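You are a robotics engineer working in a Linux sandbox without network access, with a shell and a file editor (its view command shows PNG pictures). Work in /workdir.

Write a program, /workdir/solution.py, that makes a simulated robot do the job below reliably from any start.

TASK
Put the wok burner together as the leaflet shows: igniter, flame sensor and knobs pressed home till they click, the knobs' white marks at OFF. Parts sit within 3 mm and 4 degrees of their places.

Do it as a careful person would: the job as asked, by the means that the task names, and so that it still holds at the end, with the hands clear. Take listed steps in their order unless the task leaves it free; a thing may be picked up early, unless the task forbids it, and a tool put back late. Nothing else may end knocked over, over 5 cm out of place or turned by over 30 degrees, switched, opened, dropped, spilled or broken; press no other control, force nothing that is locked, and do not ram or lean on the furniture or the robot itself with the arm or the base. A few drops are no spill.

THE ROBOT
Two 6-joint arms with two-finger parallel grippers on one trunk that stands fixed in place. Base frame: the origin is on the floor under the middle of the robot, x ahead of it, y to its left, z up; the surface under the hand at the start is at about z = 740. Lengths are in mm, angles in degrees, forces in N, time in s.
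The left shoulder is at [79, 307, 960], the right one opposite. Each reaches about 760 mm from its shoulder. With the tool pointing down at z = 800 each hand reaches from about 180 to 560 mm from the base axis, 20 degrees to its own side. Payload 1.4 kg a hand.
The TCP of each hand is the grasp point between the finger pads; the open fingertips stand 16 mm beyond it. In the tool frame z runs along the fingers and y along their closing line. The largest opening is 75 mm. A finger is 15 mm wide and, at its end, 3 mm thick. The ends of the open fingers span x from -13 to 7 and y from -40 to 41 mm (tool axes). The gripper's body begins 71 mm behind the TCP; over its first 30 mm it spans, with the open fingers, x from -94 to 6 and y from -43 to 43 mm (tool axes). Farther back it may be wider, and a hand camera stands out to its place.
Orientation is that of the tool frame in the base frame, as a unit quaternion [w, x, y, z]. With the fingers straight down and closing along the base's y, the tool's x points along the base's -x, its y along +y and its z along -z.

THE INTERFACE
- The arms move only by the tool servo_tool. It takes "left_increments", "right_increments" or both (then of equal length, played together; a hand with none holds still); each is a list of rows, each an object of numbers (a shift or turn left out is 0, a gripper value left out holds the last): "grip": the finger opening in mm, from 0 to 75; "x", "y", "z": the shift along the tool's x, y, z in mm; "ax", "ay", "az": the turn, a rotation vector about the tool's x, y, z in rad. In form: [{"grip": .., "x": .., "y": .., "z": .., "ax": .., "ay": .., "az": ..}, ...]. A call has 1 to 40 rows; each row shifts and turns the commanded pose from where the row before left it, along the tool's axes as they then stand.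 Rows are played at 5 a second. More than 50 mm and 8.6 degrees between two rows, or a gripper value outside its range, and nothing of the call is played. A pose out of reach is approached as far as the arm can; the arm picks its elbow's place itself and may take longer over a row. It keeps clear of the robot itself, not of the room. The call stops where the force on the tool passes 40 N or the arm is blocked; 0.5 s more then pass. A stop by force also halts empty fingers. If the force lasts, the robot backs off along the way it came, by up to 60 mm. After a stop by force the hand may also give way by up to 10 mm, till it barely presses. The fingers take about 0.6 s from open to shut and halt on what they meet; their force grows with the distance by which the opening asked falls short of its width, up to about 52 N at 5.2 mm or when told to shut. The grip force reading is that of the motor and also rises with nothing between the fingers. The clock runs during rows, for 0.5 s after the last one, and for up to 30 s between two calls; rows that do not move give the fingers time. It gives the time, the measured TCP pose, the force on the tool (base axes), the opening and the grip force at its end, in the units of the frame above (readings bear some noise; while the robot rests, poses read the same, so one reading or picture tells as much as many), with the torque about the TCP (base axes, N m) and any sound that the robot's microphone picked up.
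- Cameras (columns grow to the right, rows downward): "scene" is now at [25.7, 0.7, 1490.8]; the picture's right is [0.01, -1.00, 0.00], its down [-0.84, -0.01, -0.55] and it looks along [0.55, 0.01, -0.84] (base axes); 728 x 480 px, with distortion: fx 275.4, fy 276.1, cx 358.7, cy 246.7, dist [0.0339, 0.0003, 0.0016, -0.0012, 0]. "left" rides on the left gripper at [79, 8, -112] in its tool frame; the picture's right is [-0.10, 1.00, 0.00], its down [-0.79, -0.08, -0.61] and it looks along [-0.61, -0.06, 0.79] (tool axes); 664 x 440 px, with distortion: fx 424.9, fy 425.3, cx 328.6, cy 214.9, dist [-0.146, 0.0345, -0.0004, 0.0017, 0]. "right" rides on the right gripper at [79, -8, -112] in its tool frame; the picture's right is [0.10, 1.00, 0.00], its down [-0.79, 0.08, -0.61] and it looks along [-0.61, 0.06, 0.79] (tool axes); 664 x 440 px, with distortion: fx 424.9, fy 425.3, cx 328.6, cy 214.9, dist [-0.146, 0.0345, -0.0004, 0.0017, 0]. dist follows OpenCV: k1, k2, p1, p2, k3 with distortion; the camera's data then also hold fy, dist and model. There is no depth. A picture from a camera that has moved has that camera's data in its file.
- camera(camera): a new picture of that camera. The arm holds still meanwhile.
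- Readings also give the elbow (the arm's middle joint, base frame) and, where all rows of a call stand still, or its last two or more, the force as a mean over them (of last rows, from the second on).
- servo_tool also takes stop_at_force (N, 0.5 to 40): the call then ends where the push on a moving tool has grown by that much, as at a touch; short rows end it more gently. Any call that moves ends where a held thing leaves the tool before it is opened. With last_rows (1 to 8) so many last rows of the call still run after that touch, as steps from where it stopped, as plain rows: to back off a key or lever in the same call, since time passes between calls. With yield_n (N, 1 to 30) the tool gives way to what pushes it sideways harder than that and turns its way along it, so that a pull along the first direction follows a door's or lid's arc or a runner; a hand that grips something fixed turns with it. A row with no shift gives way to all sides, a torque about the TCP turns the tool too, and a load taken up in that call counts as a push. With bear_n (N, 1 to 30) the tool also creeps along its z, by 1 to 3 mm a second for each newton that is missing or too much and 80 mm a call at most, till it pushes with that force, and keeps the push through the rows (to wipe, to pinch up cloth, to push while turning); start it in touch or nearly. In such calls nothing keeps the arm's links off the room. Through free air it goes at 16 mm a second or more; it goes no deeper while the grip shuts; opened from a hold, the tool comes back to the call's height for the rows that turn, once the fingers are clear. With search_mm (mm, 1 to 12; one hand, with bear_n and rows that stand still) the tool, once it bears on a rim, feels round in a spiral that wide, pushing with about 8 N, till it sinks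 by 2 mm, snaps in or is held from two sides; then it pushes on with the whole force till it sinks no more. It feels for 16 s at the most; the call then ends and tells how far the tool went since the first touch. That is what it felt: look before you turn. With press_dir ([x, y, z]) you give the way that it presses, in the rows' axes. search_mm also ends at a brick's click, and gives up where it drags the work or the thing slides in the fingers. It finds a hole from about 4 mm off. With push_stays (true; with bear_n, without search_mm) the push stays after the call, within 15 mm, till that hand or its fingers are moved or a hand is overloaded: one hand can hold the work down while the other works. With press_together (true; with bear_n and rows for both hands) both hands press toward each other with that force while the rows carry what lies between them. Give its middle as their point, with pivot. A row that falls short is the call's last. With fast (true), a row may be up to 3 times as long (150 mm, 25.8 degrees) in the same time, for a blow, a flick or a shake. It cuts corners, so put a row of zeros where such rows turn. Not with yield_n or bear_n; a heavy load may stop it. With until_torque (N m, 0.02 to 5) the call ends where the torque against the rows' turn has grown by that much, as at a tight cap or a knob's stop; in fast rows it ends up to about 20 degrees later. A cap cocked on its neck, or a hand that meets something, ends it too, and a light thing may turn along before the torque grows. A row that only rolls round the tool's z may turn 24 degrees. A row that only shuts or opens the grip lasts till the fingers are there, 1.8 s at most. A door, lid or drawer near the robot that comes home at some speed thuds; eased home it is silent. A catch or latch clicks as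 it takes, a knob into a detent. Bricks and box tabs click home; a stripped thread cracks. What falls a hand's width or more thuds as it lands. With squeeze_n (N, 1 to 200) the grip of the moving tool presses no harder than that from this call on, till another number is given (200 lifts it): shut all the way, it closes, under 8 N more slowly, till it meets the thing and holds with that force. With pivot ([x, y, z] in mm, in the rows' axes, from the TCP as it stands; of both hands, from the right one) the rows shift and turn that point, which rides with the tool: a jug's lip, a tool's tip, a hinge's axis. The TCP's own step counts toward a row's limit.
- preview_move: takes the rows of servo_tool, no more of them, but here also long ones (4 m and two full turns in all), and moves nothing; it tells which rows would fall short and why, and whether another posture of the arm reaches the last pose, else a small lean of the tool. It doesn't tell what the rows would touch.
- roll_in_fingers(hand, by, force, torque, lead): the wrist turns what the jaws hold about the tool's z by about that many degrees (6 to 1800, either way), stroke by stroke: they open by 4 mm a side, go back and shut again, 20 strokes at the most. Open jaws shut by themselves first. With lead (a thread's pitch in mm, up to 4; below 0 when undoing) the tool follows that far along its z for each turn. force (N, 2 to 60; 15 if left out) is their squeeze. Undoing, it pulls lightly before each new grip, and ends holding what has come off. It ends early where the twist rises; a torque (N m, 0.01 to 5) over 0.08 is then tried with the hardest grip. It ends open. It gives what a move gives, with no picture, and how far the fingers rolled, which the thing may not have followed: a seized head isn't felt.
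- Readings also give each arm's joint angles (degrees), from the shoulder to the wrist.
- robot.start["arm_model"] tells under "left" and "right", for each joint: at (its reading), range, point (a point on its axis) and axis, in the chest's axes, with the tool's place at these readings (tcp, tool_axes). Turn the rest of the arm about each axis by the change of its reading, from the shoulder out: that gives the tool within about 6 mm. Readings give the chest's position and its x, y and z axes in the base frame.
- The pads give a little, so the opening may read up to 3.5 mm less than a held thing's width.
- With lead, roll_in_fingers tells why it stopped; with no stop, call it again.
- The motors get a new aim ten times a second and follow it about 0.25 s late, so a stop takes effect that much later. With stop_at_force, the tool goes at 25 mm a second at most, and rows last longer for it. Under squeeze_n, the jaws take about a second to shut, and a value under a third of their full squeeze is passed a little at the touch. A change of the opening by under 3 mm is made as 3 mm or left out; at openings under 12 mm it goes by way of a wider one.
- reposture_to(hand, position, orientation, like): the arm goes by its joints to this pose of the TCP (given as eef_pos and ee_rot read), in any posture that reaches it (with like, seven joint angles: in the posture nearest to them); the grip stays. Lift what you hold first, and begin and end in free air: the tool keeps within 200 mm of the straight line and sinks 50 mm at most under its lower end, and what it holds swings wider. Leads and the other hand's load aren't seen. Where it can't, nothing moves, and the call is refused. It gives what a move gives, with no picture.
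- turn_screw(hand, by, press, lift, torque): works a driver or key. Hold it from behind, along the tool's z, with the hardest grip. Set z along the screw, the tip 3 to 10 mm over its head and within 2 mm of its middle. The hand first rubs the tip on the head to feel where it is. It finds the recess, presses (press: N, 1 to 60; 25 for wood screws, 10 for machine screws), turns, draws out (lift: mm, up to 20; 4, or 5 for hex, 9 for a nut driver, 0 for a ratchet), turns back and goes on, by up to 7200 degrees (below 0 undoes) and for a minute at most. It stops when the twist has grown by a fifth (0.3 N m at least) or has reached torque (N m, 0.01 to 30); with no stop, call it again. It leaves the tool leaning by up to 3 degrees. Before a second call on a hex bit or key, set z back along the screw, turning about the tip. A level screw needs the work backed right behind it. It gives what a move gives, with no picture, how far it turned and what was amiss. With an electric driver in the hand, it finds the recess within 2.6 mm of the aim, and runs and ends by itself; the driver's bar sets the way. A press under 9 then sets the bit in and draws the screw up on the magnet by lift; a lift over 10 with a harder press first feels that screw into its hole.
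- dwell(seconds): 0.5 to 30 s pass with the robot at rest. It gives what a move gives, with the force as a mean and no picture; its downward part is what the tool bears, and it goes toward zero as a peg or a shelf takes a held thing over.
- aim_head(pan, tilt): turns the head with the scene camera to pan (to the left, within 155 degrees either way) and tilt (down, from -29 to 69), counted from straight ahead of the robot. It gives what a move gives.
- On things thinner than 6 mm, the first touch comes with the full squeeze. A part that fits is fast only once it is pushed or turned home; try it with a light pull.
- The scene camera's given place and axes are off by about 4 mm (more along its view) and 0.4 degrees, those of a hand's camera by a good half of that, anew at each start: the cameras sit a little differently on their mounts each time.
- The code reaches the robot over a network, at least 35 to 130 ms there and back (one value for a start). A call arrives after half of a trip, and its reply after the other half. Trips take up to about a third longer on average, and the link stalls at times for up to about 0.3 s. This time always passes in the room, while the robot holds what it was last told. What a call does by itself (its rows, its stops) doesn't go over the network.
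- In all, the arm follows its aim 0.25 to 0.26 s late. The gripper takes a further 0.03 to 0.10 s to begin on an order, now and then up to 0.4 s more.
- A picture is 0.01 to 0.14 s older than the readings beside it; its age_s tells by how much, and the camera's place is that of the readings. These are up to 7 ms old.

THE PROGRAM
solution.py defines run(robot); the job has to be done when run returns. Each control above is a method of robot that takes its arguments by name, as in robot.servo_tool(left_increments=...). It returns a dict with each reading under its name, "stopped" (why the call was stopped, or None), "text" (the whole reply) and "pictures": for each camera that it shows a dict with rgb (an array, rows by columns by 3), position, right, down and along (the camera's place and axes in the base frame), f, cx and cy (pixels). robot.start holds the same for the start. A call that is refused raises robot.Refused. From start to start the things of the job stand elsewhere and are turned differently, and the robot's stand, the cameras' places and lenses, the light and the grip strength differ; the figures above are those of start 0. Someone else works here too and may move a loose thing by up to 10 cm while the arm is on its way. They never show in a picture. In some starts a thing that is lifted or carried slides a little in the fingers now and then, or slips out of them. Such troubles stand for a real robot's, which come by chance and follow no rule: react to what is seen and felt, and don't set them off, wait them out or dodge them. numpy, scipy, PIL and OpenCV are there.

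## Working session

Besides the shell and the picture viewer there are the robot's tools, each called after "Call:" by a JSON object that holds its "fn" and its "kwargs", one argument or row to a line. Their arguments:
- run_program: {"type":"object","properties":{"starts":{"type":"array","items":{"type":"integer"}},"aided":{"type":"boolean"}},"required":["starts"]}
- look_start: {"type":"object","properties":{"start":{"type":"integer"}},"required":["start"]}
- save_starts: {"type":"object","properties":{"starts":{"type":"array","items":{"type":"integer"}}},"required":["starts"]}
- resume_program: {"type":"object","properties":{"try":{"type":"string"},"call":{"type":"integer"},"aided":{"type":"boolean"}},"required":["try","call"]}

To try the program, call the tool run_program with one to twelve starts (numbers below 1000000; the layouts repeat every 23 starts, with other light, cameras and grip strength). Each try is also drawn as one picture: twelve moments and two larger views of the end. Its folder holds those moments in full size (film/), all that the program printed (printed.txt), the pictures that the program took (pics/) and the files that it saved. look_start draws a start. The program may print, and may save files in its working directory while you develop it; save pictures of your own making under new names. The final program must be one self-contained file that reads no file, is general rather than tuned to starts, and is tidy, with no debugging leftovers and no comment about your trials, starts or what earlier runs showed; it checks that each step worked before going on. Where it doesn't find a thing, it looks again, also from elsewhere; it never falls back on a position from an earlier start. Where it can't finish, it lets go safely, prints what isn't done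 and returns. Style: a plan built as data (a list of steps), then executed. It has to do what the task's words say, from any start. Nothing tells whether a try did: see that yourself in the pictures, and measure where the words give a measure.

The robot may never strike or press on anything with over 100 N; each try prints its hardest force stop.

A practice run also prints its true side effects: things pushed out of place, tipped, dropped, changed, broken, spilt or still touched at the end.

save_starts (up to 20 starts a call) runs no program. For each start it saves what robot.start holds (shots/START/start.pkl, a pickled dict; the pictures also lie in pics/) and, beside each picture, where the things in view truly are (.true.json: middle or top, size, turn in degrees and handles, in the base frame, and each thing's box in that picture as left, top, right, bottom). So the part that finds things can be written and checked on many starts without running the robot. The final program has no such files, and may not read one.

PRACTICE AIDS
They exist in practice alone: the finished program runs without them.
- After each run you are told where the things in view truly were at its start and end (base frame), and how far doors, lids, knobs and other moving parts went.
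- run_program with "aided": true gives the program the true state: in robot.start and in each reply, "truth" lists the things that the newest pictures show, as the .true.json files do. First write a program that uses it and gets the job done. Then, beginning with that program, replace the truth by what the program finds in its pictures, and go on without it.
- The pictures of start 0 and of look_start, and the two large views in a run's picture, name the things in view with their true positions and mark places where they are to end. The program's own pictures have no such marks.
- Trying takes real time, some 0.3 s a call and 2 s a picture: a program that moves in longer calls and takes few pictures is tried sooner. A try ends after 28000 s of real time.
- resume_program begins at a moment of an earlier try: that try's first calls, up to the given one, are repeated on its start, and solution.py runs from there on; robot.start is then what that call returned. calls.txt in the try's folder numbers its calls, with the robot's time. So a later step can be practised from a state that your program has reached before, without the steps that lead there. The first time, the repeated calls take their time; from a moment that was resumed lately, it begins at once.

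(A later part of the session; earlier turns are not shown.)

```bash
cd /workdir && cat src/g_motion.py src/h_scene.py
```

```text
# ---------------------------------------------------------------- moving

TRAVEL_HEIGHT = TABLE + 165


def eased(pose_at, step):
    """Poses along pose_at(0..1), at most `step` mm apart, with a gentle start and end."""
    samples = [pose_at(share) for share in np.linspace(0, 1, 9)]
    gaps = np.array([gap(a, b) for a, b in zip(samples, samples[1:])])
    length = 8 * max(np.linalg.norm(gaps[:, :3], axis=1).max() / step, np.linalg.norm(gaps[:, 3:], axis=1).max() / 0.12)
    count = max(1, math.ceil(1.57 * length))
    return [pose_at((1 - math.cos(math.pi * k / count)) / 2) for k in range(1, count + 1)]


def between(start, end):
    twist = gap(start, end)
    return lambda share: nudged(start, share * twist)


def row(start, end):
    step = inv(start) @ end
    return dict(zip(("x", "y", "z", "ax", "ay", "az"), np.r_[step[:3, 3], rotvec(step)].tolist()))


class Mover:
    """Drives both arms."""

    def __init__(self, robot, belief):
        self.robot, self.parked = robot, set()
        self.arms = [Arm(robot, belief, side) for side in ("left", "right")]

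    def send(self, rows, aims=None):
        try:
            reply = self.robot.servo_tool(**{arm.side + "_increments": rows[arm] for arm in rows})
        except self.robot.Refused as refusal:
            raise Failed(f"a move was refused: {refusal}") from refusal
        for arm in self.arms:
            arm.note(reply)
        trouble = reply["stopped"] or "out of reach" in reply["text"] and "cut short"
        for arm in rows:
            arm.aim = arm.reading if trouble else aims[arm] if aims else arm.aim
            if arm.load and any(sound in str(reply.get("heard")) for sound in ("snap", "click")):
                arm.load.has_clicked = True
        self.parked -= set(rows)
        if trouble:
            raise Failed(f"a move was {trouble}")

    def play(self, paths):
        """Takes one arm or both through equally long lists of aims."""
        for first in range(0, max(map(len, paths.values())), 40):
            aims = {arm: [arm.aim, *map(arm.in_reach, path[first:first + 40])] for arm, path in paths.items()}
            self.send({arm: [row(a, b) for a, b in zip(aims[arm], aims[arm][1:])] for arm in paths},
                      {arm: aims[arm][-1] for arm in paths})

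    def grip(self, arm, opening):
        self.send({arm: [{"grip": float(opening)}]})

    def glide(self, arm, aim, step=6):
        self.play({arm: eased(between(arm.aim, aim), step)})

    def relax(self, arm):
        """Takes the strain off an arm that touches something."""
        self.glide(arm, arm.reading, 12)

    def steer(self, arm, tool, tolerance=0.8):
        """Brings the tool to a pose near by, against the joints' friction."""
        for _ in range(10):
            error = gap(arm.frame(), tool)
            if math.hypot(*error[:2]) < tolerance and abs(error[2]) < 2 * tolerance and np.linalg.norm(error[3:]) < 0.015:
                return
            if np.linalg.norm(gap(arm.reading, arm.aim)[:3]) > (30 if arm.load else 15):
                self.relax(arm)
                raise Failed("the hand is held up")
            self.glide(arm, nudged(arm.aim, error * (1 if np.linalg.norm(error[:3]) > 3 else 0.7)))
        if np.linalg.norm(gap(arm.frame(), tool)[:3]) > 6:
            raise Failed("the hand does not get there")

    def travel(self, arm, tool):
        """Goes up, over everything on the table, and down to the pose."""
        points = np.vstack([HAND.points, finger_bulk(round(arm.opening)).points])
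        if arm.load:
            points = np.vstack([points, apply(arm.load.local(), arm.load.shape.points)])

        def raised(aim):
            return arm.in_reach(shifted(aim, max(TRAVEL_HEIGHT - apply(aim, points)[:, 2].min(), 0) * UP))

        def straight(start, end):
            return eased(lambda share: arm.in_reach(between(start, end)(share)), 30) + [end]

        droop = np.clip(arm.aim[2, 3] - arm.reading[2, 3], 0, 20) if arm.load else 0
        goal = arm.in_reach(shifted(arm.reading_for(tool), droop * UP))
        if math.hypot(*gap(arm.aim, goal)[:2]) < 12 and np.linalg.norm(gap(arm.aim, goal)[3:]) < 0.15:
            path = straight(arm.aim, goal)
        else:
            ends = raised(arm.aim), raised(goal)
            first, last = (arm.chain.inverse(end) for end in ends)
            across = eased(lambda share: raised(arm.chain.forward(first + share * (last - first))[0]), 40)
            path = straight(arm.aim, ends[0]) + across + [ends[1]] + straight(ends[1], goal)
        self.play({arm: path})
        if not arm.load and np.linalg.norm(gap(arm.reading, arm.aim)[:3]) > 12:
            arm.aim = arm.reading

    def park(self, arm):
        if arm not in self.parked:
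            foot = arm.chain.points[0]
            self.travel(arm, tool_pose((foot[0] + 220, 1.42 * foot[1], TABLE + 250), 20 * np.sign(foot[1]), 15))
            self.parked.add(arm)

    def make_way_for(self, arm):
        for other in self.arms:
            if other is not arm:
                self.park(other)


# ---------------------------------------------------------------- seeing

SEEN, SURE = 0.5, 0.75
# Where to look, from a tray's middle, and how far the hand is turned.
FIRST_VIEWS = [(-70, 0, 0), (80, 70, -20), (80, -70, 20)]
LATER_VIEWS = [(220, 70, -15), (220, -70, 15), (-110, 0, 0), (0, 170, 0), (0, -170, 0), (300, 0, 0)]
SLIDING = sigmas((2, 0.3, 3), (2, 6, 2))
LYING_FLAT = sigmas((30, 30, 0.3), (0.2, 0.2, 15))


def sight_noise(shape, frame):
    """How far a fit may be off as a whole, because the shape is not quite true."""
    sight, turn = unit(frame[:3, 3]), shape.tolerance / shape.reach
    noise = np.diag(np.repeat([shape.tolerance ** 2, turn ** 2], 3))
    noise[:3, :3] += np.outer(sight, sight) * (turn * np.linalg.norm(frame[:3, 3])) ** 2
    return noise


class Scene:
    """The things that have been found, kept up to date from the hands' cameras."""

    def __init__(self, robot):
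        self.robot, self.belief = robot, Belief()
        self.mover = Mover(robot, self.belief)
        self.things, self.trays, self.base = [], [], Thing(self.belief, BASE)
        self.parts = [Thing(self.belief, seat.kind.stored or seat.kind.shape, seat.kind) for seat in SEATS]

    def floor(self, places):
        """The height of the table or tray at these places."""
        heights = np.full(len(places), TABLE)
        for tray in self.trays:
            inside = (np.abs(apply(inv(tray.frame()), places)[:, :2]) < TRAY_HALF).all(1)
            heights[inside] = TABLE + TRAY_FLOOR
        return heights

    def table_edge(self):
        return min([tray.frame()[0, 3] - TRAY_TO_EDGE for tray in self.trays], default=0)

    def site_frame(self, site):
        return pose(site.on.frame()[:3, 3], self.base.frame()[:3, :3]) @ site.local

    def surroundings(self, arm, but=None):
        to_camera = inv(arm.camera.frame())
        return ([(hand_shadow(round(arm.opening)), inv(arm.camera.local()))]
                + [(shape, to_camera @ other.frame()) for other in self.mover.arms if other is not arm
                   for shape in (HAND, hand_shadow(round(other.opening)))]
                + [(thing.shape, to_camera @ thing.frame()) for thing in self.things if thing is not but])

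    def fit(self, picture, arm, thing, others):
        expected, slopes = thing.relative_to(arm.camera)
        covariance = slopes @ self.belief.covariance @ slopes.T + sight_noise(thing.shape, expected)
        return picture.follow(thing.shape, expected, covariance, others)

    def learn(self, arm, thing, fit):
        self.belief.learn(lambda: thing.relative_to(arm.camera), fit, sight_noise(thing.shape, fit.frame))

    def track(self, picture, arm, thing, others, least=SEEN):
        fit = self.fit(picture, arm, thing, others)
        thing.score = fit.score if fit.count >= 10 else None
        if fit.count >= 10 and fit.score > least:
            self.learn(arm, thing, fit)

    def track_load(self, picture, arm):
        """A held part counts as fast in the fingers unless the picture is clearly against that."""
        part, others = arm.load, self.surroundings(arm, arm.load)
        about = inv(part.local())[:3, 3]
        part.loosen(sigmas((0.15, 0.1, 0.15), 0.4), about)
        fit, covariance = self.fit(picture, arm, part, others), self.belief.covariance.copy()
        part.loosen(SLIDING, about)
        slid = self.fit(picture, arm, part, others)
        if slid.evidence > 1.2 * fit.evidence + 5:
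            fit = slid
        else:
            self.belief.covariance = covariance
        part.score = fit.score
        self.learn(arm, part, fit)

    def look(self, arm, gripping=False):
        """Takes a picture and updates all that it shows."""
        picture = Picture(self.robot.camera(camera=arm.side)["pictures"][arm.side])
        picture.mask(*self.surroundings(arm)[0])
        if arm.load:
            self.track_load(picture, arm)
        elif not gripping:
            arm.fingers.shape = finger_borders(arm.opening)
            self.track(picture, arm, arm.fingers, [], SURE)
        to_camera, in_view = inv(arm.camera.frame()), []
        for thing in self.things:
            if not isinstance(thing.parent, Arm):
                thing.score = None
                points = apply(to_camera @ thing.frame(), thing.shape.points)
                points = points[picture.contains(points)]
                if len(points) > 10:
                    in_view.append(((1 / points[:, 2]).sum(), thing))
        for _, thing in sorted(in_view, key=lambda pair: -pair[0]):
            if thing.parent is self.belief:
                thing.loosen(sigmas((0.15, 0.15, 0), (0, 0, 3 / thing.shape.reach)))
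            self.track(picture, arm, thing, self.surroundings(arm, thing))
        return picture

    def look_at(self, arm, place, distance, turn=0):
        """Looks at a place from about that far, as steeply as the arm can."""
        spot = apply(arm.camera.local(), distance * unit(np.array([0, -0.1, 1])))
        for lean in range(0, 60, 5):
            tool = tool_pose((0, 0, 0), arm.outward(place) + turn, lean)
            tool[:3, 3] = place - apply(tool, spot)
            tool[2, 3] = max(tool[2, 3], TRAVEL_HEIGHT)
            if arm.chain.inverse(tool) is not None:
                break
        self.mover.travel(arm, tool)
        return self.look(arm)

    def guesses(self, picture, arm, shape, centre, radius, turns):
        """Upright poses around the centre at which the picture's colours suit the shape, best first."""
        to_camera, step = inv(arm.camera.frame()), np.clip(shape.reach / 13, 2.5, 8)
        places = np.mgrid[-radius:radius:step, -radius:radius:step, 0:1].reshape(3, -1).T + centre
        places[:, 2] = TABLE if shape.reach > 100 else self.floor(places)
        places = places[(places[:, 0] > self.table_edge()) & picture.contains(apply(to_camera, places + shape.middle[2] * UP))]
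        tiles, rated = (places[:, :2] - centre[:2] + radius) // (50 * step) @ [100, 1], []
        for tile in np.unique(tiles):
            spots = places[tiles == tile]
            twists = np.c_[(spots - spots.mean(0)) @ to_camera[:3, :3].T, 0 * spots]
            for turn in turns:
                ratings = picture.rate(shape, to_camera @ pose(spots.mean(0), yaw=turn), twists, 0.9 * step)
                rated += [(ratings[k], spots[k], turn) for k in np.argsort(-ratings)[:25] if ratings[k] > 0.35]
        kept = []
        for _, spot, turn in sorted(rated, key=lambda entry: -entry[0]):
            if all(np.linalg.norm(spot - other) > 3 * step or abs(wrap(turn - its)) > 30 for other, its in kept):
                kept.append((spot, turn))
                yield pose(spot, yaw=turn)

    def is_taken(self, shape, frame):
        """Whether the shape would stand inside a known thing."""
        return any(clearance(shape, frame, thing.shape, thing.frame()) < -2.5 or (
            shape is thing.shape and np.linalg.norm(gap(frame, thing.frame())[:3]) < 0.6 * shape.reach)
            for thing in self.things if (thing.shape is TRAY) == (shape is TRAY))

    def weigh(self, picture, arm, thing, guess):
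        """Fits a thing from a guess in the camera's frame; gives how convincing that is, and the fit."""
        shape, place = thing.shape, arm.camera.frame() @ guess
        level = pose((*place[:2, 3], TABLE if shape.reach > 100 else self.floor(place[None, :3, 3])[0]), yaw=yaw_of(place))
        thing.put(self.belief, level, LYING_FLAT * [1, 1, 1, 1, 1, not thing.is_round])
        expected, slopes = thing.relative_to(arm.camera)
        covariance = slopes @ self.belief.covariance @ slopes.T + sight_noise(shape, expected)
        fit = picture.fit(shape, expected, covariance, self.surroundings(arm), guess, 12 if shape is TRAY else 5)
        if fit.count < 0.55 * shape.contour(fit.frame).is_outline.sum():
            return 0.0, fit
        return (fit.score + picture.rate(shape, fit.frame, np.zeros((1, 6)), 1.5 + shape.reach / 100)[0]) / 2, fit

    def search(self, picture, arm, things, centre, radius):
        """Seeks things in the picture, around the centre; those that are there join the known things, best first."""
        options, to_camera = [], inv(arm.camera.frame())
        for shape, thing in {thing.shape: thing for thing in things}.items():
            turns = [0] if thing.is_round else range(0, 180 if shape is TRAY else 360, 6 if shape.reach > 100 else 12)
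            guesses = (guess for guess in self.guesses(picture, arm, shape, centre, radius, turns)
                       if not self.is_taken(shape, guess))
            guesses = list(itertools.islice(guesses, 2 + 4 * sum(other.shape is shape for other in things)))
            if thing.kind is KNOB:
                guesses += [guess @ pose(yaw=180) for guess in guesses]
            options += [(*self.weigh(picture, arm, thing, to_camera @ guess), shape) for guess in guesses]
        for rating, fit, shape in sorted(options, key=lambda option: -option[0]):
            thing = next((thing for thing in things if thing.shape is shape and thing not in self.things), None)
            if thing and rating > SEEN and not self.is_taken(shape, arm.camera.frame() @ fit.frame):
                thing.score, fit = self.weigh(picture, arm, thing, fit.frame)
                is_astray = thing.kind not in (None, KNOB) and not thing.was_seen and thing.anchor[2, 3] == TABLE
                if thing.score > SURE + 0.1 * is_astray:
                    thing.was_seen = True
                    self.learn(arm, thing, fit)
                    self.things.append(thing)

    def seek(self, wanted, place, distance, turn=0):
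        """Looks at a place with the nearer hand, and searches there for those of the things that are not known."""
        middle = np.mean([tray.frame()[1, 3] for tray in self.trays]) if len(self.trays) == 2 else 0
        arm = self.mover.arms[int(place[1] < middle)]
        self.mover.make_way_for(arm)
        if arm.opening > 2:
            self.mover.grip(arm, 0)
        picture = self.look_at(arm, np.array([*place[:2], TABLE]), distance, turn)
        self.search(picture, arm, [thing for thing in wanted if thing not in self.things],
                    np.array([*place[:2], 0]), 0.5 * distance)

    def find_large(self, thing, near):
        for shift in ((0, 0), (0, 110), (0, -110), (90, 0), (-90, 0)):
            self.seek([thing], np.add(near, shift), 480)
            if thing in self.things:
                return
        raise Failed("the base or a tray is nowhere to be seen")

    def tray_views(self, tray, views):
        return [(tray.frame()[:2, 3] + (x, y), 370, turn) for x, y, turn in views]

    def survey(self):
        """Finds the trays, the base, and the parts that are in plain view."""
        for arm in self.mover.arms[len(self.trays):]:
            tray = Thing(self.belief, TRAY)
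            self.find_large(tray, arm.chain.points[0][:2] + (420, 40))
            self.trays.append(tray)
        self.find_large(self.base, np.mean([tray.frame()[:2, 3] for tray in self.trays], axis=0) + (140, -1))
        for tray in self.trays[::-1]:
            for view in self.tray_views(tray, FIRST_VIEWS):
                self.seek(self.parts, *view)

    def find(self, parts):
        """Gives those of the parts whose place is known; looks where they last were, and all around, for at least one."""
        views = [(part.frame()[:2, 3] + (0, y), 330, turn) for part in parts if part.was_seen
                 for y, turn in ((0, 0), (60, -25), (-60, 25))]
        for more in (LATER_VIEWS[:3], FIRST_VIEWS + LATER_VIEWS[3:]):
            views += [view for tray in self.trays[::-1] for view in self.tray_views(tray, more)]
        for view in views:
            if any(part in self.things for part in parts):
                break
            self.seek(self.parts, *view)
        known = [part for part in parts if part in self.things]
        if not known:
            raise Failed(f"the {parts[0].kind.name} is nowhere to be seen")
        return known
```

```bash
cd /workdir && cat src/i_planner.py src/j_hands.py src/k_job.py src/zz_rec.py
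```

```text
# ---------------------------------------------------------------- choosing arms and grips

# A site for a part: the thing that it lies on, its pose from there in the base's axes, and how deep the part sinks in.
Site = namedtuple("Site", "on local entry")
# A hop carries a part to a site: `hold` is the tool's pose on the part, `spin` the part's turn on the site.
Hop = namedtuple("Hop", "cost arm grip hold site spin is_last")
HOP_COST, GRIP_PLAY, BACK_OFF = 5.0, 16, 60


def backed(tool, way):
    return tool @ pose((0, 0, -way))


def awkwardness(arm, tool, lean):
    """Steep hands, straight wrists and bent elbows work best."""
    joints = arm.chain.inverse(tool)
    if joints is None:
        return math.inf
    swivel, elbow, roll = np.degrees(joints[[0, 2, 5]])
    return np.square([(lean - 10) / 25, roll / 70, max(60 - elbow, 0) / 12, max(swivel - 50, 0) / 8]).sum()


class Planner:
    """Finds the easiest way for a part to its seat, by way of stops where it is taken anew."""

    def __init__(self, scene, part):
        self.scene, self.part = scene, part
        self.obstacles = [(thing.shape, thing.frame()) for thing in scene.things if thing is not part]

    def room(self, shape, frame, more=()):
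        above_table = apply(frame, shape.points)[:, 2].min() - TABLE
        return min([above_table] + [clearance(shape, frame, *obstacle) for obstacle in [*self.obstacles, *more]])

    def crowding(self, arm, grip, tool, part_frame):
        """The cost of working near other things; infinite if the hand can't come and go there."""
        ways = [arm.nearest(backed(tool, way)) for way in (0, 20, BACK_OFF)]
        ends = [arm.chain.inverse(arm.reading_for(shifted(tool, rise * UP))) for rise in (0, self.part.kind.entry + 6)]
        if any(way is None for way in ways + ends):
            return math.inf
        part, fingers = [(self.part.shape, part_frame)], finger_bulk(grip.width + GRIP_PLAY)
        room = min(self.room(HAND, way, part) for way in ways)
        if room < 1 or min(self.room(fingers, way, part) for way in ways) < 0.3:
            return math.inf
        return (max(20 - room, 0) / 9) ** 2

    def hazard(self, stop):
        """The cost of standing the part down there: it should be held steady, and well away from the table's edge."""
        frame = self.scene.site_frame(stop)
        if not stop.entry and self.room(self.part.kind.shape, shifted(frame, 3 * UP)) < 2:
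            return math.inf
        return (not stop.entry) + max(120 - (frame[0, 3] - self.scene.table_edge()), 0) / 30

    def first_hop(self, stops, seat):
        """The first hop of the best route, with the cost of the whole route; None if there is no route."""
        stops = [stop for stop in stops if self.hazard(stop) < math.inf]
        kind, sites = self.part.kind, [None, *stops, seat]
        frames = [self.part.frame()] + [self.scene.site_frame(site) for site in sites[1:]]
        holds = [(arm, grip, lean, grip_pose(grip, turn, lean)) for arm in self.scene.mover.arms
                 for grip in kind.grips for turn in grip.turns for lean in range(-15, 60, 5)]
        spins = [pose(yaw=turn) for turn in (ANY_TURN if kind.is_round else [0])]
        costs = np.array([[[awkwardness(arm, frame @ spin @ hold, lean) for spin in spins]
                           for arm, _, lean, hold in holds] for frame in frames])
        costs[1:-1] += np.array([self.hazard(site) for site in stops]).reshape(-1, 1, 1)
        if kind.clicks:
            costs[-1] += np.array([(lean / 14) ** 2 for _, _, lean, _ in holds])[:, None]
        checked = set()
        while True:
            best = costs.min(2)
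            hops = best[:, None] + best[None] + HOP_COST
            totals, previous = shortest_path(hops.min(2), indices=0, return_predecessors=True)
            if math.isinf(totals[-1]):
                return None
            node, choices = len(sites) - 1, []
            while node:
                k = hops[previous[node], node].argmin()
                choices += [(end, k, costs[end, k].argmin()) for end in (node, previous[node])]
                node = previous[node]
            if checked.issuperset(choices):
                break
            for node, k, spin in set(choices) - checked:
                arm, grip, _, hold = holds[k]
                costs[node, k, spin] += self.crowding(arm, grip, frames[node] @ spins[spin] @ hold, frames[node])
            checked.update(choices)
        (node, k, put), (_, _, taken) = choices[-2:]
        arm, grip, _, hold = holds[k]
        return Hop(totals[-1], arm, grip, spins[taken] @ hold, sites[node], spins[put] @ inv(spins[taken]),
                   node == len(sites) - 1)


# ---------------------------------------------------------------- handling

SLIDING_FORCES, RUBBING_FORCE, PRESS_FORCES = (9.0, 24.0), 3.5, (8, 14, 20, 26, 32)
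DIP = math.radians(4)


class Hands:
    """Takes, puts and presses things."""

    def __init__(self, scene):
        self.scene, self.mover = scene, scene.mover

    def reach_round(self, arm, thing, hold, grip):
        """Brings the open fingers to where they hold the thing, looking on the way."""
        self.mover.grip(arm, grip.width + GRIP_PLAY)
        self.mover.travel(arm, backed(thing.frame() @ hold, BACK_OFF))
        for way, tolerance in ((20, 2.0), (0, 0.8)):
            self.scene.look(arm)
            if (thing.score or 0) < SEEN:
                self.scene.things.remove(thing)
                raise Failed("it is not where it was")
            tool = backed(thing.frame() @ hold, way)
            self.mover.steer(arm, tool if arm.nearest(tool) is None else arm.nearest(tool), tolerance)

    def pinch(self, arm, grip):
        self.mover.grip(arm, 0)
        if not grip.width - 4.5 < arm.opening < grip.width + 2:
            raise Failed("the fingers did not close on it squarely")

    def take(self, part, hop):
        """Grips the part; gives the hop that would put it back."""
        arm, scene = hop.arm, self.scene
        self.mover.make_way_for(arm)
        self.reach_round(arm, part, hop.hold, hop.grip)
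        self.pinch(arm, hop.grip)
        if part.shape is part.kind.stored:
            holder = Thing(scene.belief, Shape(part.shape.solids[-1:]))
            holder.put(part, np.eye(4), np.zeros(6))
            holder.attach(scene.belief)
            scene.things.append(holder)
            part.shape = part.kind.shape
        part.loosen(sigmas((0.7, 0.7, 0.2), (0.7, 0.7, 2 * (not part.is_round))))
        scene.look(arm, gripping=True)
        carrier = min([scene.base, *scene.trays], key=lambda thing: np.linalg.norm(gap(thing.frame(), part.frame())[:3]))
        origin = Site(carrier, self.misplacement(part, Site(carrier, np.eye(4), 0)), part.kind.entry)
        part.attach(arm)
        arm.load = part
        return hop._replace(site=origin, spin=np.eye(4), is_last=False)

    def misplacement(self, part, site):
        """The part's pose from the site."""
        return inv(self.scene.site_frame(site)) @ part.frame()

    def check_load(self, arm):
        if arm.opening < 4:
            raise Failed("it has slipped out of the fingers")
        self.scene.look(arm)

    def tool_over(self, part, hop, height):
        return shifted(self.scene.site_frame(hop.site) @ hop.spin, height * UP) @ inv(part.local())

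    def hover(self, part, hop):
        """Steers the held part to just above where it enters the site."""
        for rise, tolerance in ((9, 1.5), (3, 0.7)):
            self.check_load(hop.arm)
            self.mover.steer(hop.arm, self.tool_over(part, hop, hop.site.entry + rise), tolerance)

    def corners(self, part, hop):
        """The corners of a square foot, each with the hop that dips it into the slot first; the easiest first."""
        planner = Planner(self.scene, part)

        def effort(dipped):
            tool = self.tool_over(part, dipped, hop.site.entry)
            return awkwardness(hop.arm, hop.arm.reading_for(tool), 10) - min(planner.room(HAND, tool), 20) / 5

        corners = [np.array([x, y, 0]) for x in (-1, 1) for y in (-1, 1)]
        dips = [hop._replace(spin=pose(1.5 * UP - corner * (4, 2.5, 0), rot(DIP * np.cross(UP, corner)))) for corner in corners]
        return sorted(zip(corners, dips), key=lambda pair: effort(pair[1]))

    def is_down(self, part, site):
        """Whether the part is as deep in the site as it goes without force."""
        off = self.misplacement(part, site)[:3, 3]
        return off[2] < (5.5 if part.kind.clicks and site.entry else 2.5) and math.hypot(*off[:2]) < 4

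    def sink(self, part, hop, corner):
        """Lowers the held part into the site. On the rim it is rubbed towards the dipped corner, or else the middle."""
        arm, axes = hop.arm, self.scene.site_frame(hop.site)[:3, :3]
        rim = shifted(arm.aim, (hop.site.entry - 2 - self.misplacement(part, hop.site)[2, 3]) * UP)
        bottom = nudged(arm.aim, gap(arm.frame(), self.tool_over(part, hop, -2)))
        if corner is None:
            self.mover.glide(arm, bottom, 3)
            self.check_load(arm)
            if self.is_down(part, hop.site):
                return
            ways = [unit(self.misplacement(part, hop.site)[:3, 3] * (-1, -1, 0))]
        else:
            ways = [corner * (0, 1, 0), corner * (1, 0.3, 0)]
        for way in [0 * UP] + ways:
            self.mover.glide(arm, arm.leaning(rim, RUBBING_FORCE * axes @ way - UP), 4)
        self.mover.glide(arm, bottom, 4)
        if not self.is_down(part, hop.site):
            self.mover.play({arm: [arm.leaning(bottom, 1.5 * heading(turn) - 3 * UP) for turn in range(0, 400, 40)] + [bottom]})
        self.check_load(arm)

    def press(self, part, hop):
        """Presses harder and harder till the part clicks."""
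        arm = hop.arm
        tool = arm.reading_for(self.tool_over(part, hop, -1))
        for force in PRESS_FORCES:
            if not part.has_clicked:
                self.mover.glide(arm, arm.leaning(tool, -force * UP), 8)
        self.mover.relax(arm)

    def put(self, part, hop):
        """Carries the held part to the site and sets it in."""
        arm = hop.arm
        if not self.is_down(part, hop.site):
            self.mover.glide(arm, shifted(arm.aim, (part.kind.entry + 10) * UP), 5)
            self.mover.travel(arm, self.tool_over(part, hop, hop.site.entry + 30))
            entries = self.corners(part, hop)[:2] if part.kind is SUPPORT and hop.site.entry else [(None, hop)] * 2
            for corner, approach in 2 * entries:
                self.hover(part, approach)
                above = arm.aim
                self.sink(part, hop, corner)
                if self.is_down(part, hop.site):
                    break
                self.mover.glide(arm, shifted(above, 10 * UP), 5)
            else:
                raise Failed("it does not go in")
        if part.kind.clicks and hop.is_last:
            self.press(part, hop)

    def release(self, arm, grip):
        """Lets go of what the hand holds, and backs away from it."""
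        part, arm.load = arm.load, None
        if part and arm.opening < 4:
            part.attach(self.scene.belief)
            self.scene.things.remove(part)
            return
        self.mover.relax(arm)
        if part:
            part.attach(self.scene.base)
            part.loosen(sigmas(1.0, (1.5, 1.5, 1.5 * (not part.is_round))))
        self.mover.grip(arm, grip.width + GRIP_PLAY)
        self.mover.glide(arm, arm.in_reach(backed(arm.reading, 20)), 6)
        self.mover.glide(arm, arm.in_reach(backed(arm.aim, BACK_OFF - 20)), 15)
        self.scene.look(arm)

    def drag_base(self, goal):
        """Slides the base in both hands, which lift a little and match their force to its friction."""
        base, arms = self.scene.base, self.mover.arms
        start = base.frame()
        holds, way = [inv(start) @ arm.frame() for arm in arms], gap(start, goal)[:3]
        length, forces = np.linalg.norm(way), [SLIDING_FORCES[0] * unit(way) for _ in arms]

        def felt():
            hands, held = np.array([arm.frame()[:3, 3] for arm in arms]), np.array([hold[:3, 3] for hold in holds])
            turn = rot(UP * angle_about(UP, held[1] - held[0], hands[1] - hands[0]))
            return pose((*(hands.mean(0) - turn @ held.mean(0))[:2], TABLE), turn)

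        try:
            for _ in range(8 + int(length / 15)):
                done = gap(start, felt())[:3] @ unit(way)
                if done > length + 2:
                    break
                tools = [between(start, goal)(min(done + 22, length + 7) / length) @ hold for hold in holds]
                aims = [arm.in_reach(arm.leaning(arm.reading_for(tool), force + 0.3 * np.linalg.norm(force) * UP))
                        for arm, tool, force in zip(arms, tools, forces)]
                self.mover.play({arm: [between(arm.aim, aim)(k / 8) for k in range(1, 9)] for arm, aim in zip(arms, aims)})
                forces = [force + 0.12 * gap(arm.frame(), tool)[:3] * [1, 1, 0] for arm, tool, force in zip(arms, tools, forces)]
                forces = [unit(force) * min(np.linalg.norm(force), SLIDING_FORCES[1]) for force in forces]
        finally:
            self.mover.play({arm: [between(arm.aim, arm.reading)(k / 10) for k in range(1, 11)] for arm in arms})
            base.put(self.scene.belief, felt(), sigmas((5, 5, 0.3), (0.2, 0.2, 2)))
        for arm in arms:
            self.scene.look(arm, gripping=True)

    def slide_base(self, goal):
        """Takes the base by its two near slots, one in each hand, and slides it to the goal."""
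        base, used = self.scene.base, []
        slots = sorted(sorted(SLOTS, key=lambda slot: (goal @ slot)[0, 3])[:2], key=lambda slot: -(goal @ slot)[1, 3])
        try:
            for arm, slot in zip(self.mover.arms, slots):
                used.append(arm)
                self.reach_round(arm, base, slot @ grip_pose(SLOT_GRIP, 180, 45), SLOT_GRIP)
                self.pinch(arm, SLOT_GRIP)
            for _ in range(2):
                if np.linalg.norm(gap(base.frame(), goal)[:3]) > 10:
                    self.drag_base(goal)
        finally:
            for arm in used:
                self.mover.grip(arm, SLOT_GRIP.width + GRIP_PLAY)
            for arm in used:
                self.release(arm, SLOT_GRIP)

    def carry(self, part, hop):
        """Makes one hop. A part that can't go there is put back."""
        try:
            back = self.take(part, hop)
            try:
                self.put(part, hop)
            except Failed:
                if hop.arm.opening > 4 and not part.has_clicked:
                    self.put(part, back)
                raise
        finally:
            self.release(hop.arm, hop.grip)


# ---------------------------------------------------------------- the job

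# A step is tried so many times; one that tidies up is done even when an earlier one has failed.
Step = namedtuple("Step", "name action arguments tries tidies", defaults=((), 3, False))


class Job:
    def __init__(self, robot):
        self.scene = Scene(robot)
        self.mover, self.hands = self.scene.mover, Hands(self.scene)
        self.free_seats, self.fitted, self.base_home = list(SEATS), [], None

    def survey(self):
        self.scene.survey()
        self.base_home = self.scene.base.frame()

    def move_base(self, goal):
        scene = self.scene
        if scene.base not in scene.things:
            scene.find_large(scene.base, scene.base.frame()[:2, 3])
        for _ in range(3):
            off = gap(scene.base.frame(), goal)
            if math.hypot(*off[:2]) < 15 and abs(off[5]) < 0.1:
                return
            self.clear_hands()
            self.hands.slide_base(goal)
        raise Failed("the base does not come along")

    def draw_base_near(self):
        """The burner is out of reach where it stands, so the base is drawn in between the trays."""
        x, y = np.mean([tray.frame()[:2, 3] for tray in self.scene.trays], axis=0)
        self.move_base(pose((x - 60, y, TABLE), yaw=90 * round(yaw_of(self.base_home) / 90)))

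    def put_base_back(self):
        if self.base_home is not None:
            self.move_base(self.base_home)

    def site_of(self, seat):
        on = next((part for part, _ in self.fitted if part.kind is seat.on), self.scene.base)
        return Site(on, seat.local, seat.kind.entry)

    def is_seated(self, part, site):
        off = self.hands.misplacement(part, site)
        is_home = part.has_clicked if part.kind.clicks else self.hands.is_down(part, site) and tilt_of(off) < 3.5
        return is_home and (part.kind is not KNOB or abs(yaw_of(off)) < 3.5)

    def choose(self, seat, parts):
        """The part that is easiest to bring to the seat, and its first hop."""
        kind, site = seat.kind, self.site_of(seat)
        stops = [self.site_of(other) for other in self.free_seats if other.kind is kind is SUPPORT and other is not seat]
        stops += [Site(self.scene.base, pose(spot, yaw=turn), 0) for spot in BARE_SPOTS for turn in range(0, 360, 30)
                  if not kind.is_round]
        stops += [site] * kind.clicks
        options = [(part, Planner(self.scene, part).first_hop(stops, site)) for part in self.scene.find(parts)]
        options = [(part, hop) for part, hop in options if hop]
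        if not options:
            raise Failed("it is out of reach")
        return min(options, key=lambda option: option[1].cost)

    def fit(self, kind):
        """Brings a part of this kind to the farthest of its free seats."""
        seat = max((seat for seat in self.free_seats if seat.kind is kind),
                   key=lambda seat: self.scene.site_frame(self.site_of(seat))[:2, 3] @ [2, 1])
        parts = [part for part in self.scene.parts if part.kind is kind and all(part is not done for done, _ in self.fitted)]
        for _ in range(4):
            part, hop = self.choose(seat, parts)
            self.hands.carry(part, hop)
            site = self.site_of(seat)
            if self.is_seated(part, site):
                part.put(self.scene.base, inv(self.scene.base.frame()) @ self.scene.site_frame(site),
                         sigmas((0.7, 0.7, 0.2), (0.2, 0.2, 2 * (not part.is_round))))
                self.fitted.append((part, seat))
                self.free_seats = [other for other in self.free_seats if other is not seat]
                return
            parts = [part] if part in self.scene.things else parts
        raise Failed("it does not come to sit in its place")

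    def clear_hands(self):
        for arm in self.mover.arms:
            self.mover.park(arm)


def build_plan(job):
    return [Step("find the base and the parts", job.survey),
            Step("draw the base near", job.draw_base_near),
            *(Step(f"fit the {seat.kind.name}", job.fit, (seat.kind,), tries=5) for seat in SEATS),
            Step("put the base back", job.put_base_back, tidies=True),
            Step("clear the hands", job.clear_hands, tidies=True)]


def execute(step):
    for _ in range(step.tries):
        try:
            step.action(*step.arguments)
            return True
        except Failed as trouble:
            print(f"Trying to {step.name}: {trouble}.")
    return False


def run(robot):
    not_done = []
    for step in build_plan(Job(robot)):
        if (not_done and not step.tidies) or not execute(step):
            not_done.append(step.name)
    print("Not done: " + ", ".join(not_done) if not_done else "The burner is put together.")
class Rec:
    """dev: records every call"""
    def __init__(s,robot):
        s.r=robot;s.start=robot.start;s.Refused=robot.Refused;s.log=[];s.t=0
    def __getattr__(s,name):
        def f(**kw):
            d=getattr(s.r,name)(**kw);e=dict(d);s.t=d.get('time_s',s.t)
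            if e.get('pictures'):
                e['pictures']={k:dict(v,rgb=cv2.imencode('.png',np.asarray(v['rgb']))[1]) for k,v in e['pictures'].items()}
            s.log.append((name,kw,e));return d
        return f
    def save(s):
        import pickle
        pickle.dump((dict(s.start),s.log),open('rec.pkl','wb'))
```

```bash
cd /workdir && cat dev.py mk.sh mkres.py rp.py off.py ov.py sh.sh ev.py ed.py
```

```text
# ======== dev wrappers
import time, traceback
np.set_printoptions(suppress=True,linewidth=200,precision=1)
DEV={}
def nm(t): return t.kind.name[:3]+t.kind.name[-2:] if t.kind else 'base' if t.shape is BASE else 'tray' if t.shape is TRAY else 'hold'
def off_txt(f): return '%s tilt %.1f yaw %.1f'%(f[:3,3].round(1),tilt_of(f),yaw_of(f))
def wrapm(cls,name,after=None,before=None):
    o=getattr(cls,name)
    def f(s,*a,**k):
        if before: before(s,*a,**k)
        r=o(s,*a,**k)
        if after: after(s,r,*a,**k)
        return r
    setattr(cls,name,f)
import builtins
def P(*a):
    if 'f' not in DEV: DEV['f']=sys.stdout if DEV.get('replay') else open('log.txt','w')
    builtins.print('%3d %4.0f'%(ncall(),DEV['rec'].t),*a,flush=True,file=DEV['f'])
def print(*a,**k): P('!!',*a);DEV.get('replay') or builtins.print(ncall(),*[str(x)[:110] for x in a],**k)
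def tr():
    t=[t for t in DEV['rec'].log[-1][2].get('truth') or [] if 'base' not in t['name'] and 'tray' not in t['name']]
    if not t or 'part' not in DEV: return ''
    t=min(t,key=lambda t:np.linalg.norm(np.array(t['centre'])-apply(DEV['part'].frame(),DEV['part'].shape.middle)))
    return 'TRUE %s y%d t%d'%(np.array(t['centre'],int),t['yaw'],t['tilt'])
def _look(s,r,arm,gripping=False):
    if DEV.get("on_look"): DEV["on_look"](s,arm,r)
    if "QUIET" in globals(): return
    P('   look',arm.side[0],'f%.2f'%(arm.fingers.score or 0),' '.join('%s%.2f'%(nm(t),t.score) for t in s.things if t.score is not None))
wrapm(Scene,'look',_look)
wrapm(Scene,'search',lambda s,r,pic,arm,things,*a:P('   found',[(nm(t),t.frame()[:3,3].round().tolist(),round(float(t.score),2)) for t in things if t in s.things]))
wrapm(Mover,'steer',lambda s,r,arm,tool,tol=0:P('   steer err',gap(arm.frame(),tool)*[1,1,1,57,57,57],'lag',gap(arm.reading,arm.aim)[:3]))
wrapm(Hands,'take',before=lambda s,p,h:P('TAKE',nm(p),p.frame()[:3,3].round(),h.arm.side,'w',h.grip.width,'lean %.0f'%(180-tilt_of(h.hold)),'last' if h.is_last else 'stop',h.site.local[:3,3].round(),'cost %.0f'%h.cost),
      after=lambda s,r,p,h:P('  held: opening %.1f'%h.arm.opening,'vs plan',off_txt(h.hold@p.local())))
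wrapm(Hands,'check_load',lambda s,r,arm:P('   load',arm.load.local()[:3,3],'open %.1f'%arm.opening,'off',off_txt(s.misplacement(arm.load,DEV['hop'].site))))
wrapm(Hands,'put',before=lambda s,p,h:DEV.update(hop=h,part=p),after=lambda s,r,p,h:P('  put ->',r,off_txt(s.misplacement(p,h.site))))
wrapm(Hands,'sink',before=lambda s,p,h,c:P('  sink',c))
wrapm(Hands,'release',lambda s,r,arm,g:DEV.get('part') and P('  released',off_txt(s.misplacement(DEV['part'],DEV['hop'].site)),tr()))
wrapm(Hands,'slide_base',before=lambda s,g:(DEV.pop('part',0),P('SLIDE',off_txt(s.scene.base.frame()),'to',off_txt(g))),after=lambda s,r,g:P('  slid',off_txt(s.scene.base.frame())))
def _send(s,r,rows,aims=None):
    d=DEV['rec'].log[-1][2]
    if d.get('heard'): P('   HEARD',d['heard'])
    f=sys._getframe(3).f_code.co_name,sys._getframe(4).f_code.co_name
    if 'drag_base' in f+(sys._getframe(2).f_code.co_name,): P('    drag',*[(arm.reading[:3,3].round(),np.array(d[arm.side+'_wrist_force'])) for arm in rows],[(t['centre'],t['yaw'],t['tilt']) for t in d.get('truth') or [] if 'base' in t['name']])
    if {'sink','press'}&set(f) and 'steer' not in f and 'travel' not in f:
        for arm in rows: P('    ',f[1] if f[0]=='glide' else f[0],arm.side[0],'lag',gap(arm.reading,arm.aim)[:3],'F',np.array(d[arm.side+'_wrist_force']),'off' if arm.load else '',off_txt(DEV['job'].hands.misplacement(arm.load,DEV['hop'].site)) if arm.load else arm.reading[:3,3],tr())
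import sys
wrapm(Mover,'send',_send)
wrapm(Hands,'drag_base',lambda s,r,g:P('  dragged',off_txt(s.scene.base.frame())))
wrapm(Job,'__init__',lambda s,r,robot:DEV.update(job=s))
import pickle,io,base64,zlib
def dumps(obj):
    G=globals();ids={}
    for n,v in list(G.items()):
        if isinstance(v,type) and n[0].isupper() and v.__module__==Job.__module__: ids[id(v)]=(n,)
        if n.isupper() and isinstance(v,(Shape,Kind,Grip)): ids[id(v)]=(n,)
        if n.isupper() and isinstance(v,Kind):
            ids[id(v.shape)]=(n,'shape')
            if v.stored: ids[id(v.stored)]=(n,'stored')
    for k,s in enumerate(SEATS): ids[id(s)]=('SEATS',k)
    ids[id(DEV['rec'])]=('robot',)
    class Pk(pickle.Pickler):
        def persistent_id(s,o): return ids.get(id(o))
    f=io.BytesIO();Pk(f).dump(obj);return zlib.compress(f.getvalue())
def loads(b):
    G=globals()
    class U(pickle.Unpickler):
        def persistent_load(s,p):
            if p[0]=='robot': return DEV['rec']
            return G[p[0]] if len(p)==1 else G[p[0]][p[1]] if isinstance(p[1],int) else getattr(G[p[0]],p[1])
    return U(io.BytesIO(zlib.decompress(b))).load()
def ncall(): return len(DEV['rec'].log)+DEV.get('call0',0)
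def keep(job,*a):
    open(DEV.get('dir','.')+'/job_%04d.pkl'%ncall(),'wb').write(dumps((job,ncall())))
wrapm(Job,'fit',before=keep);wrapm(Job,'put_base_back',before=keep)
_run=run
def run(robot):
    rec=DEV['rec']=robot if DEV.get('replay') else Rec(robot)
    try: _run(rec)
    except Exception: traceback.print_exc(file=sys.stdout)
    if not DEV.get('replay') and 'truth' in rec.start: rec.camera(camera='scene')
    P('END',[nm(p) for p,_ in DEV['job'].fitted])
    if not DEV.get('replay'): rec.save()
cat src/[a-y]_*.py src/zz_rec.py dev.py > solution.py; python -m pyflakes solution.py 2>/dev/null | head; python -c "exec(open('solution.py').read())"
# python mkres.py JOB.pkl [exp.py]: dev solution that goes on from a saved job (use resume_program at that call)
import sys,base64,os
os.system('cat src/[a-y]_*.py src/zz_rec.py dev.py > solution.py')
with open('solution.py','a') as f:
    f.write('STATE=%r\n'%base64.b64encode(open(sys.argv[1],'rb').read()))
    f.write('''
def experiment(job):
    global Job,build_plan
    plan=build_plan(job);first=2+len(job.fitted)
    build_plan=lambda _:plan[first:];Job=type('Job',(),{'__init__':lambda s,r:None,'__module__':job.__class__.__module__})
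    class Same(job.__class__):
        def __new__(c,r): return job
    Job=job.__class__;new,init=Job.__new__,Job.__init__
    Job.__new__=staticmethod(lambda c,*a:job if a else object.__new__(c));Job.__init__=lambda s,r:None
    _run0(DEV['rec'])
_run0=_run
def _run(rec):
    job,DEV['call0']=loads(base64.b64decode(STATE));DEV['job']=job
    for a in job.mover.arms:
        if not hasattr(a,'swivel'): a.swivel=0;a.slack=np.zeros(6)
    experiment(job)
''')
    if len(sys.argv)>2: f.write(open(sys.argv[2]).read())
os.system('python -m pyflakes solution.py 2>/dev/null | grep -v redefin | head')
# exact replay: python rp.py RUN START FROM UPTO -> tmp/ov/CALL.png overlays, tmp/st/CALL.pkl states (before each look)
# begins at the last job pickle at or before FROM; NEW=1 uses the current solution.py
import sys,glob,os,pickle,shutil,io
import off
from off import Replay
run_,start,frm,upto=map(int,sys.argv[1:5])
d=glob.glob(f'/workdir/runs/{run_:03d}_start{start}')[0]
src=open('/workdir/solution.py' if os.environ.get('NEW') else d+'/solution.py').read()
exec(compile(src,'sol','exec'))
for p in ('tmp/ov','tmp/st'): shutil.rmtree(p,ignore_errors=True);os.makedirs(p)
class Rp(Replay):
    t=0
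    def __init__(s,*a):
        super().__init__(*a);s.full=s.log;s.log=[];s.Refused=KeyError
    def __getattr__(s,name):
        def f(**kw):
            if ncall()>=upto or len(s.log)>=len(s.full): sys.stdout.flush();os._exit(0)
            n,k,e=s.full[len(s.log)]
            assert n==name,(n,name,len(s.log))
            s.log.append((n,k,e));s.last=off.unpack(e);s.t=e.get('time_s',s.t);return s.last
        return f
r=Rp(run_,start);DEV['replay']=True;DEV['dir']='tmp/st'
def before(s,arm,gripping=False):
    if ncall()+1>=frm: open(f'tmp/st/{ncall()+1:04d}.pkl','wb').write(dumps((s,arm,gripping,r.full[len(r.log)][2])))
wrapm(Scene,'look',before=before)
def on_look(s,arm,pic):
    if ncall()>=frm: cv2.imwrite(f'tmp/ov/{ncall():04d}.png',off.overlay(s,arm,pic,2)[:,:,::-1])
DEV['on_look']=on_look
jobs=[f for f in sorted(glob.glob(d+'/job_*.pkl')) if int(f[-8:-4])<=frm]
if jobs:
    DEV['rec']=r;job,n=loads(open(jobs[-1],'rb').read());DEV['job']=job
    c0=loads(base64.b64decode(STATE))[1] if 'STATE' in globals() else 0
    DEV['call0']=c0;r.log=r.full[:n-c0]
    for step in build_plan(job)[2+len(job.fitted):]: execute(step)
else: run(r)
# offline helpers
import pickle,glob,time,sys,os
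for f in sorted(glob.glob('/workdir/src/[a-y]_*.py')): exec(compile(open(f).read(),f,'exec'))
from tools import sheet
np.set_printoptions(suppress=True,linewidth=200,precision=2)
def rec(run,start=None):
    f=glob.glob(f'/workdir/runs/{run:03d}_start{"*" if start is None else start}*/rec.pkl')[0]
    return pickle.load(open(f,'rb'))
def unpack(e):
    e=dict(e)
    if e.get('pictures'): e['pictures']={k:dict(v,rgb=cv2.imdecode(v['rgb'],1)) for k,v in e['pictures'].items()}
    return e
class Replay:
    def __init__(s,run,start=None): s.start,s.log=rec(run,start)[:2];s.i=0;s.truth={}
    def __getattr__(s,name):
        def f(**kw):
            n,k,e=s.log[s.i];s.i+=1
            assert n==name,(n,name,s.i)
            for t in e.get('truth') or []: s.truth[(t['name'],tuple(t['centre']))]=t
            s.last=unpack(e);return s.last
        return f
def overlay(scene,arm,pic,scale=1.5):
    im=cv2.resize((255*(pic.rgb/255.)**.7).astype(np.uint8),None,fx=scale,fy=scale,interpolation=cv2.INTER_CUBIC);txt=[]
    for t in scene.things+([arm.fingers] if arm.fingers.shape and not arm.load else []):
        fr=t.relative_to(arm.camera)[0];c=pic.visible(t.shape,fr,[] if t is arm.fingers else scene.surroundings(arm,t))
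        if not len(c.place): continue
        P=pic.project(c.place)
        for p,o in zip(P,c.is_outline):
            u,v=((p+.5)*scale-.5).round().astype(int); im[v:v+2,u:u+2]=(255,0,0) if o else (0,200,255)
        txt.append((P.mean(0)*scale,'-' if t.score is None else '%.2f'%t.score))
    im=np.ascontiguousarray(im[::-1,::-1])
    for p,t in txt: cv2.putText(im,t,(int(im.shape[1]-p[0]),int(im.shape[0]-p[1])),0,.5,(255,255,0),1)
    return im
def stored(kind): return kind.stored or kind.shape

def state(n,path='/workdir/tmp/st/%04d.pkl'):
    import zlib,io
    G=globals()
    class U(pickle.Unpickler):
        def persistent_load(s,p):
            if p[0]=='robot': return None
            return G[p[0]] if len(p)==1 else G[p[0]][p[1]] if isinstance(p[1],int) else getattr(G[p[0]],p[1])
    o=U(io.BytesIO(zlib.decompress(open(path%n,'rb').read()))).load()
    if len(o)==2: return o[0]
    sc,arm,gr,e=o
    class One:
        def camera(s,camera): return unpack(e)
    sc.robot=One();return sc,arm,gr
# python ov.py COLS SCALE [crop x0,y0,x1,y1] calls...
import sys,cv2,numpy as np
from tools import sheet
cols,scale=int(sys.argv[1]),float(sys.argv[2]);a=sys.argv[3:];crop=None
if ',' in a[0]: crop=list(map(int,a.pop(0).split(',')))
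ims=[cv2.imread(f'/workdir/tmp/ov/{int(n):04d}.png')[:,:,::-1] for n in a]
if crop: ims=[i[crop[1]:crop[3],crop[0]:crop[2]] for i in ims]
sheet(ims,cols,flip=False,scale=scale,labels=a)
# sh.sh RUN START FROM TO [grep -v pattern]
awk -v a=$3 -v b=$4 '{n=$1+0; if(n>=a && n<=b) print}' runs/0$1_start$2/log.txt | grep -v -E "found \[\]|${5:-   look}" | sed -E 's/ +/ /g; s/\[ /[/g' | cut -c1-${W:-175}
# python ev.py RUN [START]: slips, stops, short rows; and where a slipped thing is next seen
import off,sys,glob,numpy as np,pickle
for f in sorted(glob.glob('/workdir/runs/%03d_start%s/rec.pkl'%(int(sys.argv[1]),sys.argv[2] if len(sys.argv)>2 else '*'))):
    s,log=pickle.load(open(f,'rb'))[:2];print(f.split('/')[-2],len(log));prev=None;short=[]
    for i,(n,k,e) in enumerate(log,1):
        if 'left_eef_pos' not in e: continue
        if 'out of reach' in e['text']: short.append(i)
        if e.get('heard') and 'snap' not in str(e['heard']): print('  ',i,'heard',e['heard'])
        if e.get('stopped'):
            sd='left' if 'left' in ''.join(k) else 'right';print('  ',i,e['stopped'][:62],'from',np.array(prev[sd+'_eef_pos'],int),'to',np.array(e[sd+'_eef_pos'],int),end=' ')
            p=np.array(prev[sd+'_eef_pos']);held=[t for _,_,d in log[max(i-4,0):i-1] for t in d.get('truth') or [] if 'base' not in t['name'] and 'tray' not in t['name']]
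            if held and 'held thing' in e['stopped']:
                h=min(held[::-1],key=lambda t:np.linalg.norm(t['centre']-p));print(h['name'],h['centre'],end=' ->')
                old=[t['centre'] for _,_,d in log[:i-1] for t in d.get('truth') or [] if t['name']==h['name']];out=[]
                for _,_,d in log[i-1:i+25]:
                    for t in d.get('truth') or []:
                        if t['name']==h['name'] and (t['centre'] not in old) and len(out)<3: old.append(t['centre']);out.append((t['centre'],t['yaw'],t['tilt']))
                print(out,end='')
            print()
        if n=='servo_tool': prev=e
    if short: print('   short',short)
def edit(p,*pairs):
    p='/workdir/'+p;s=open(p).read()
    for a,b in pairs:
        if isinstance(a,tuple):
            i=s.index(a[0]);j=s.index(a[1],i) if a[1] else len(s);s=s[:i]+b+s[j:]
        else:
            assert s.count(a)==1,(p,a,s.count(a));s=s.replace(a,b)
    open(p,'w').write(s)
```

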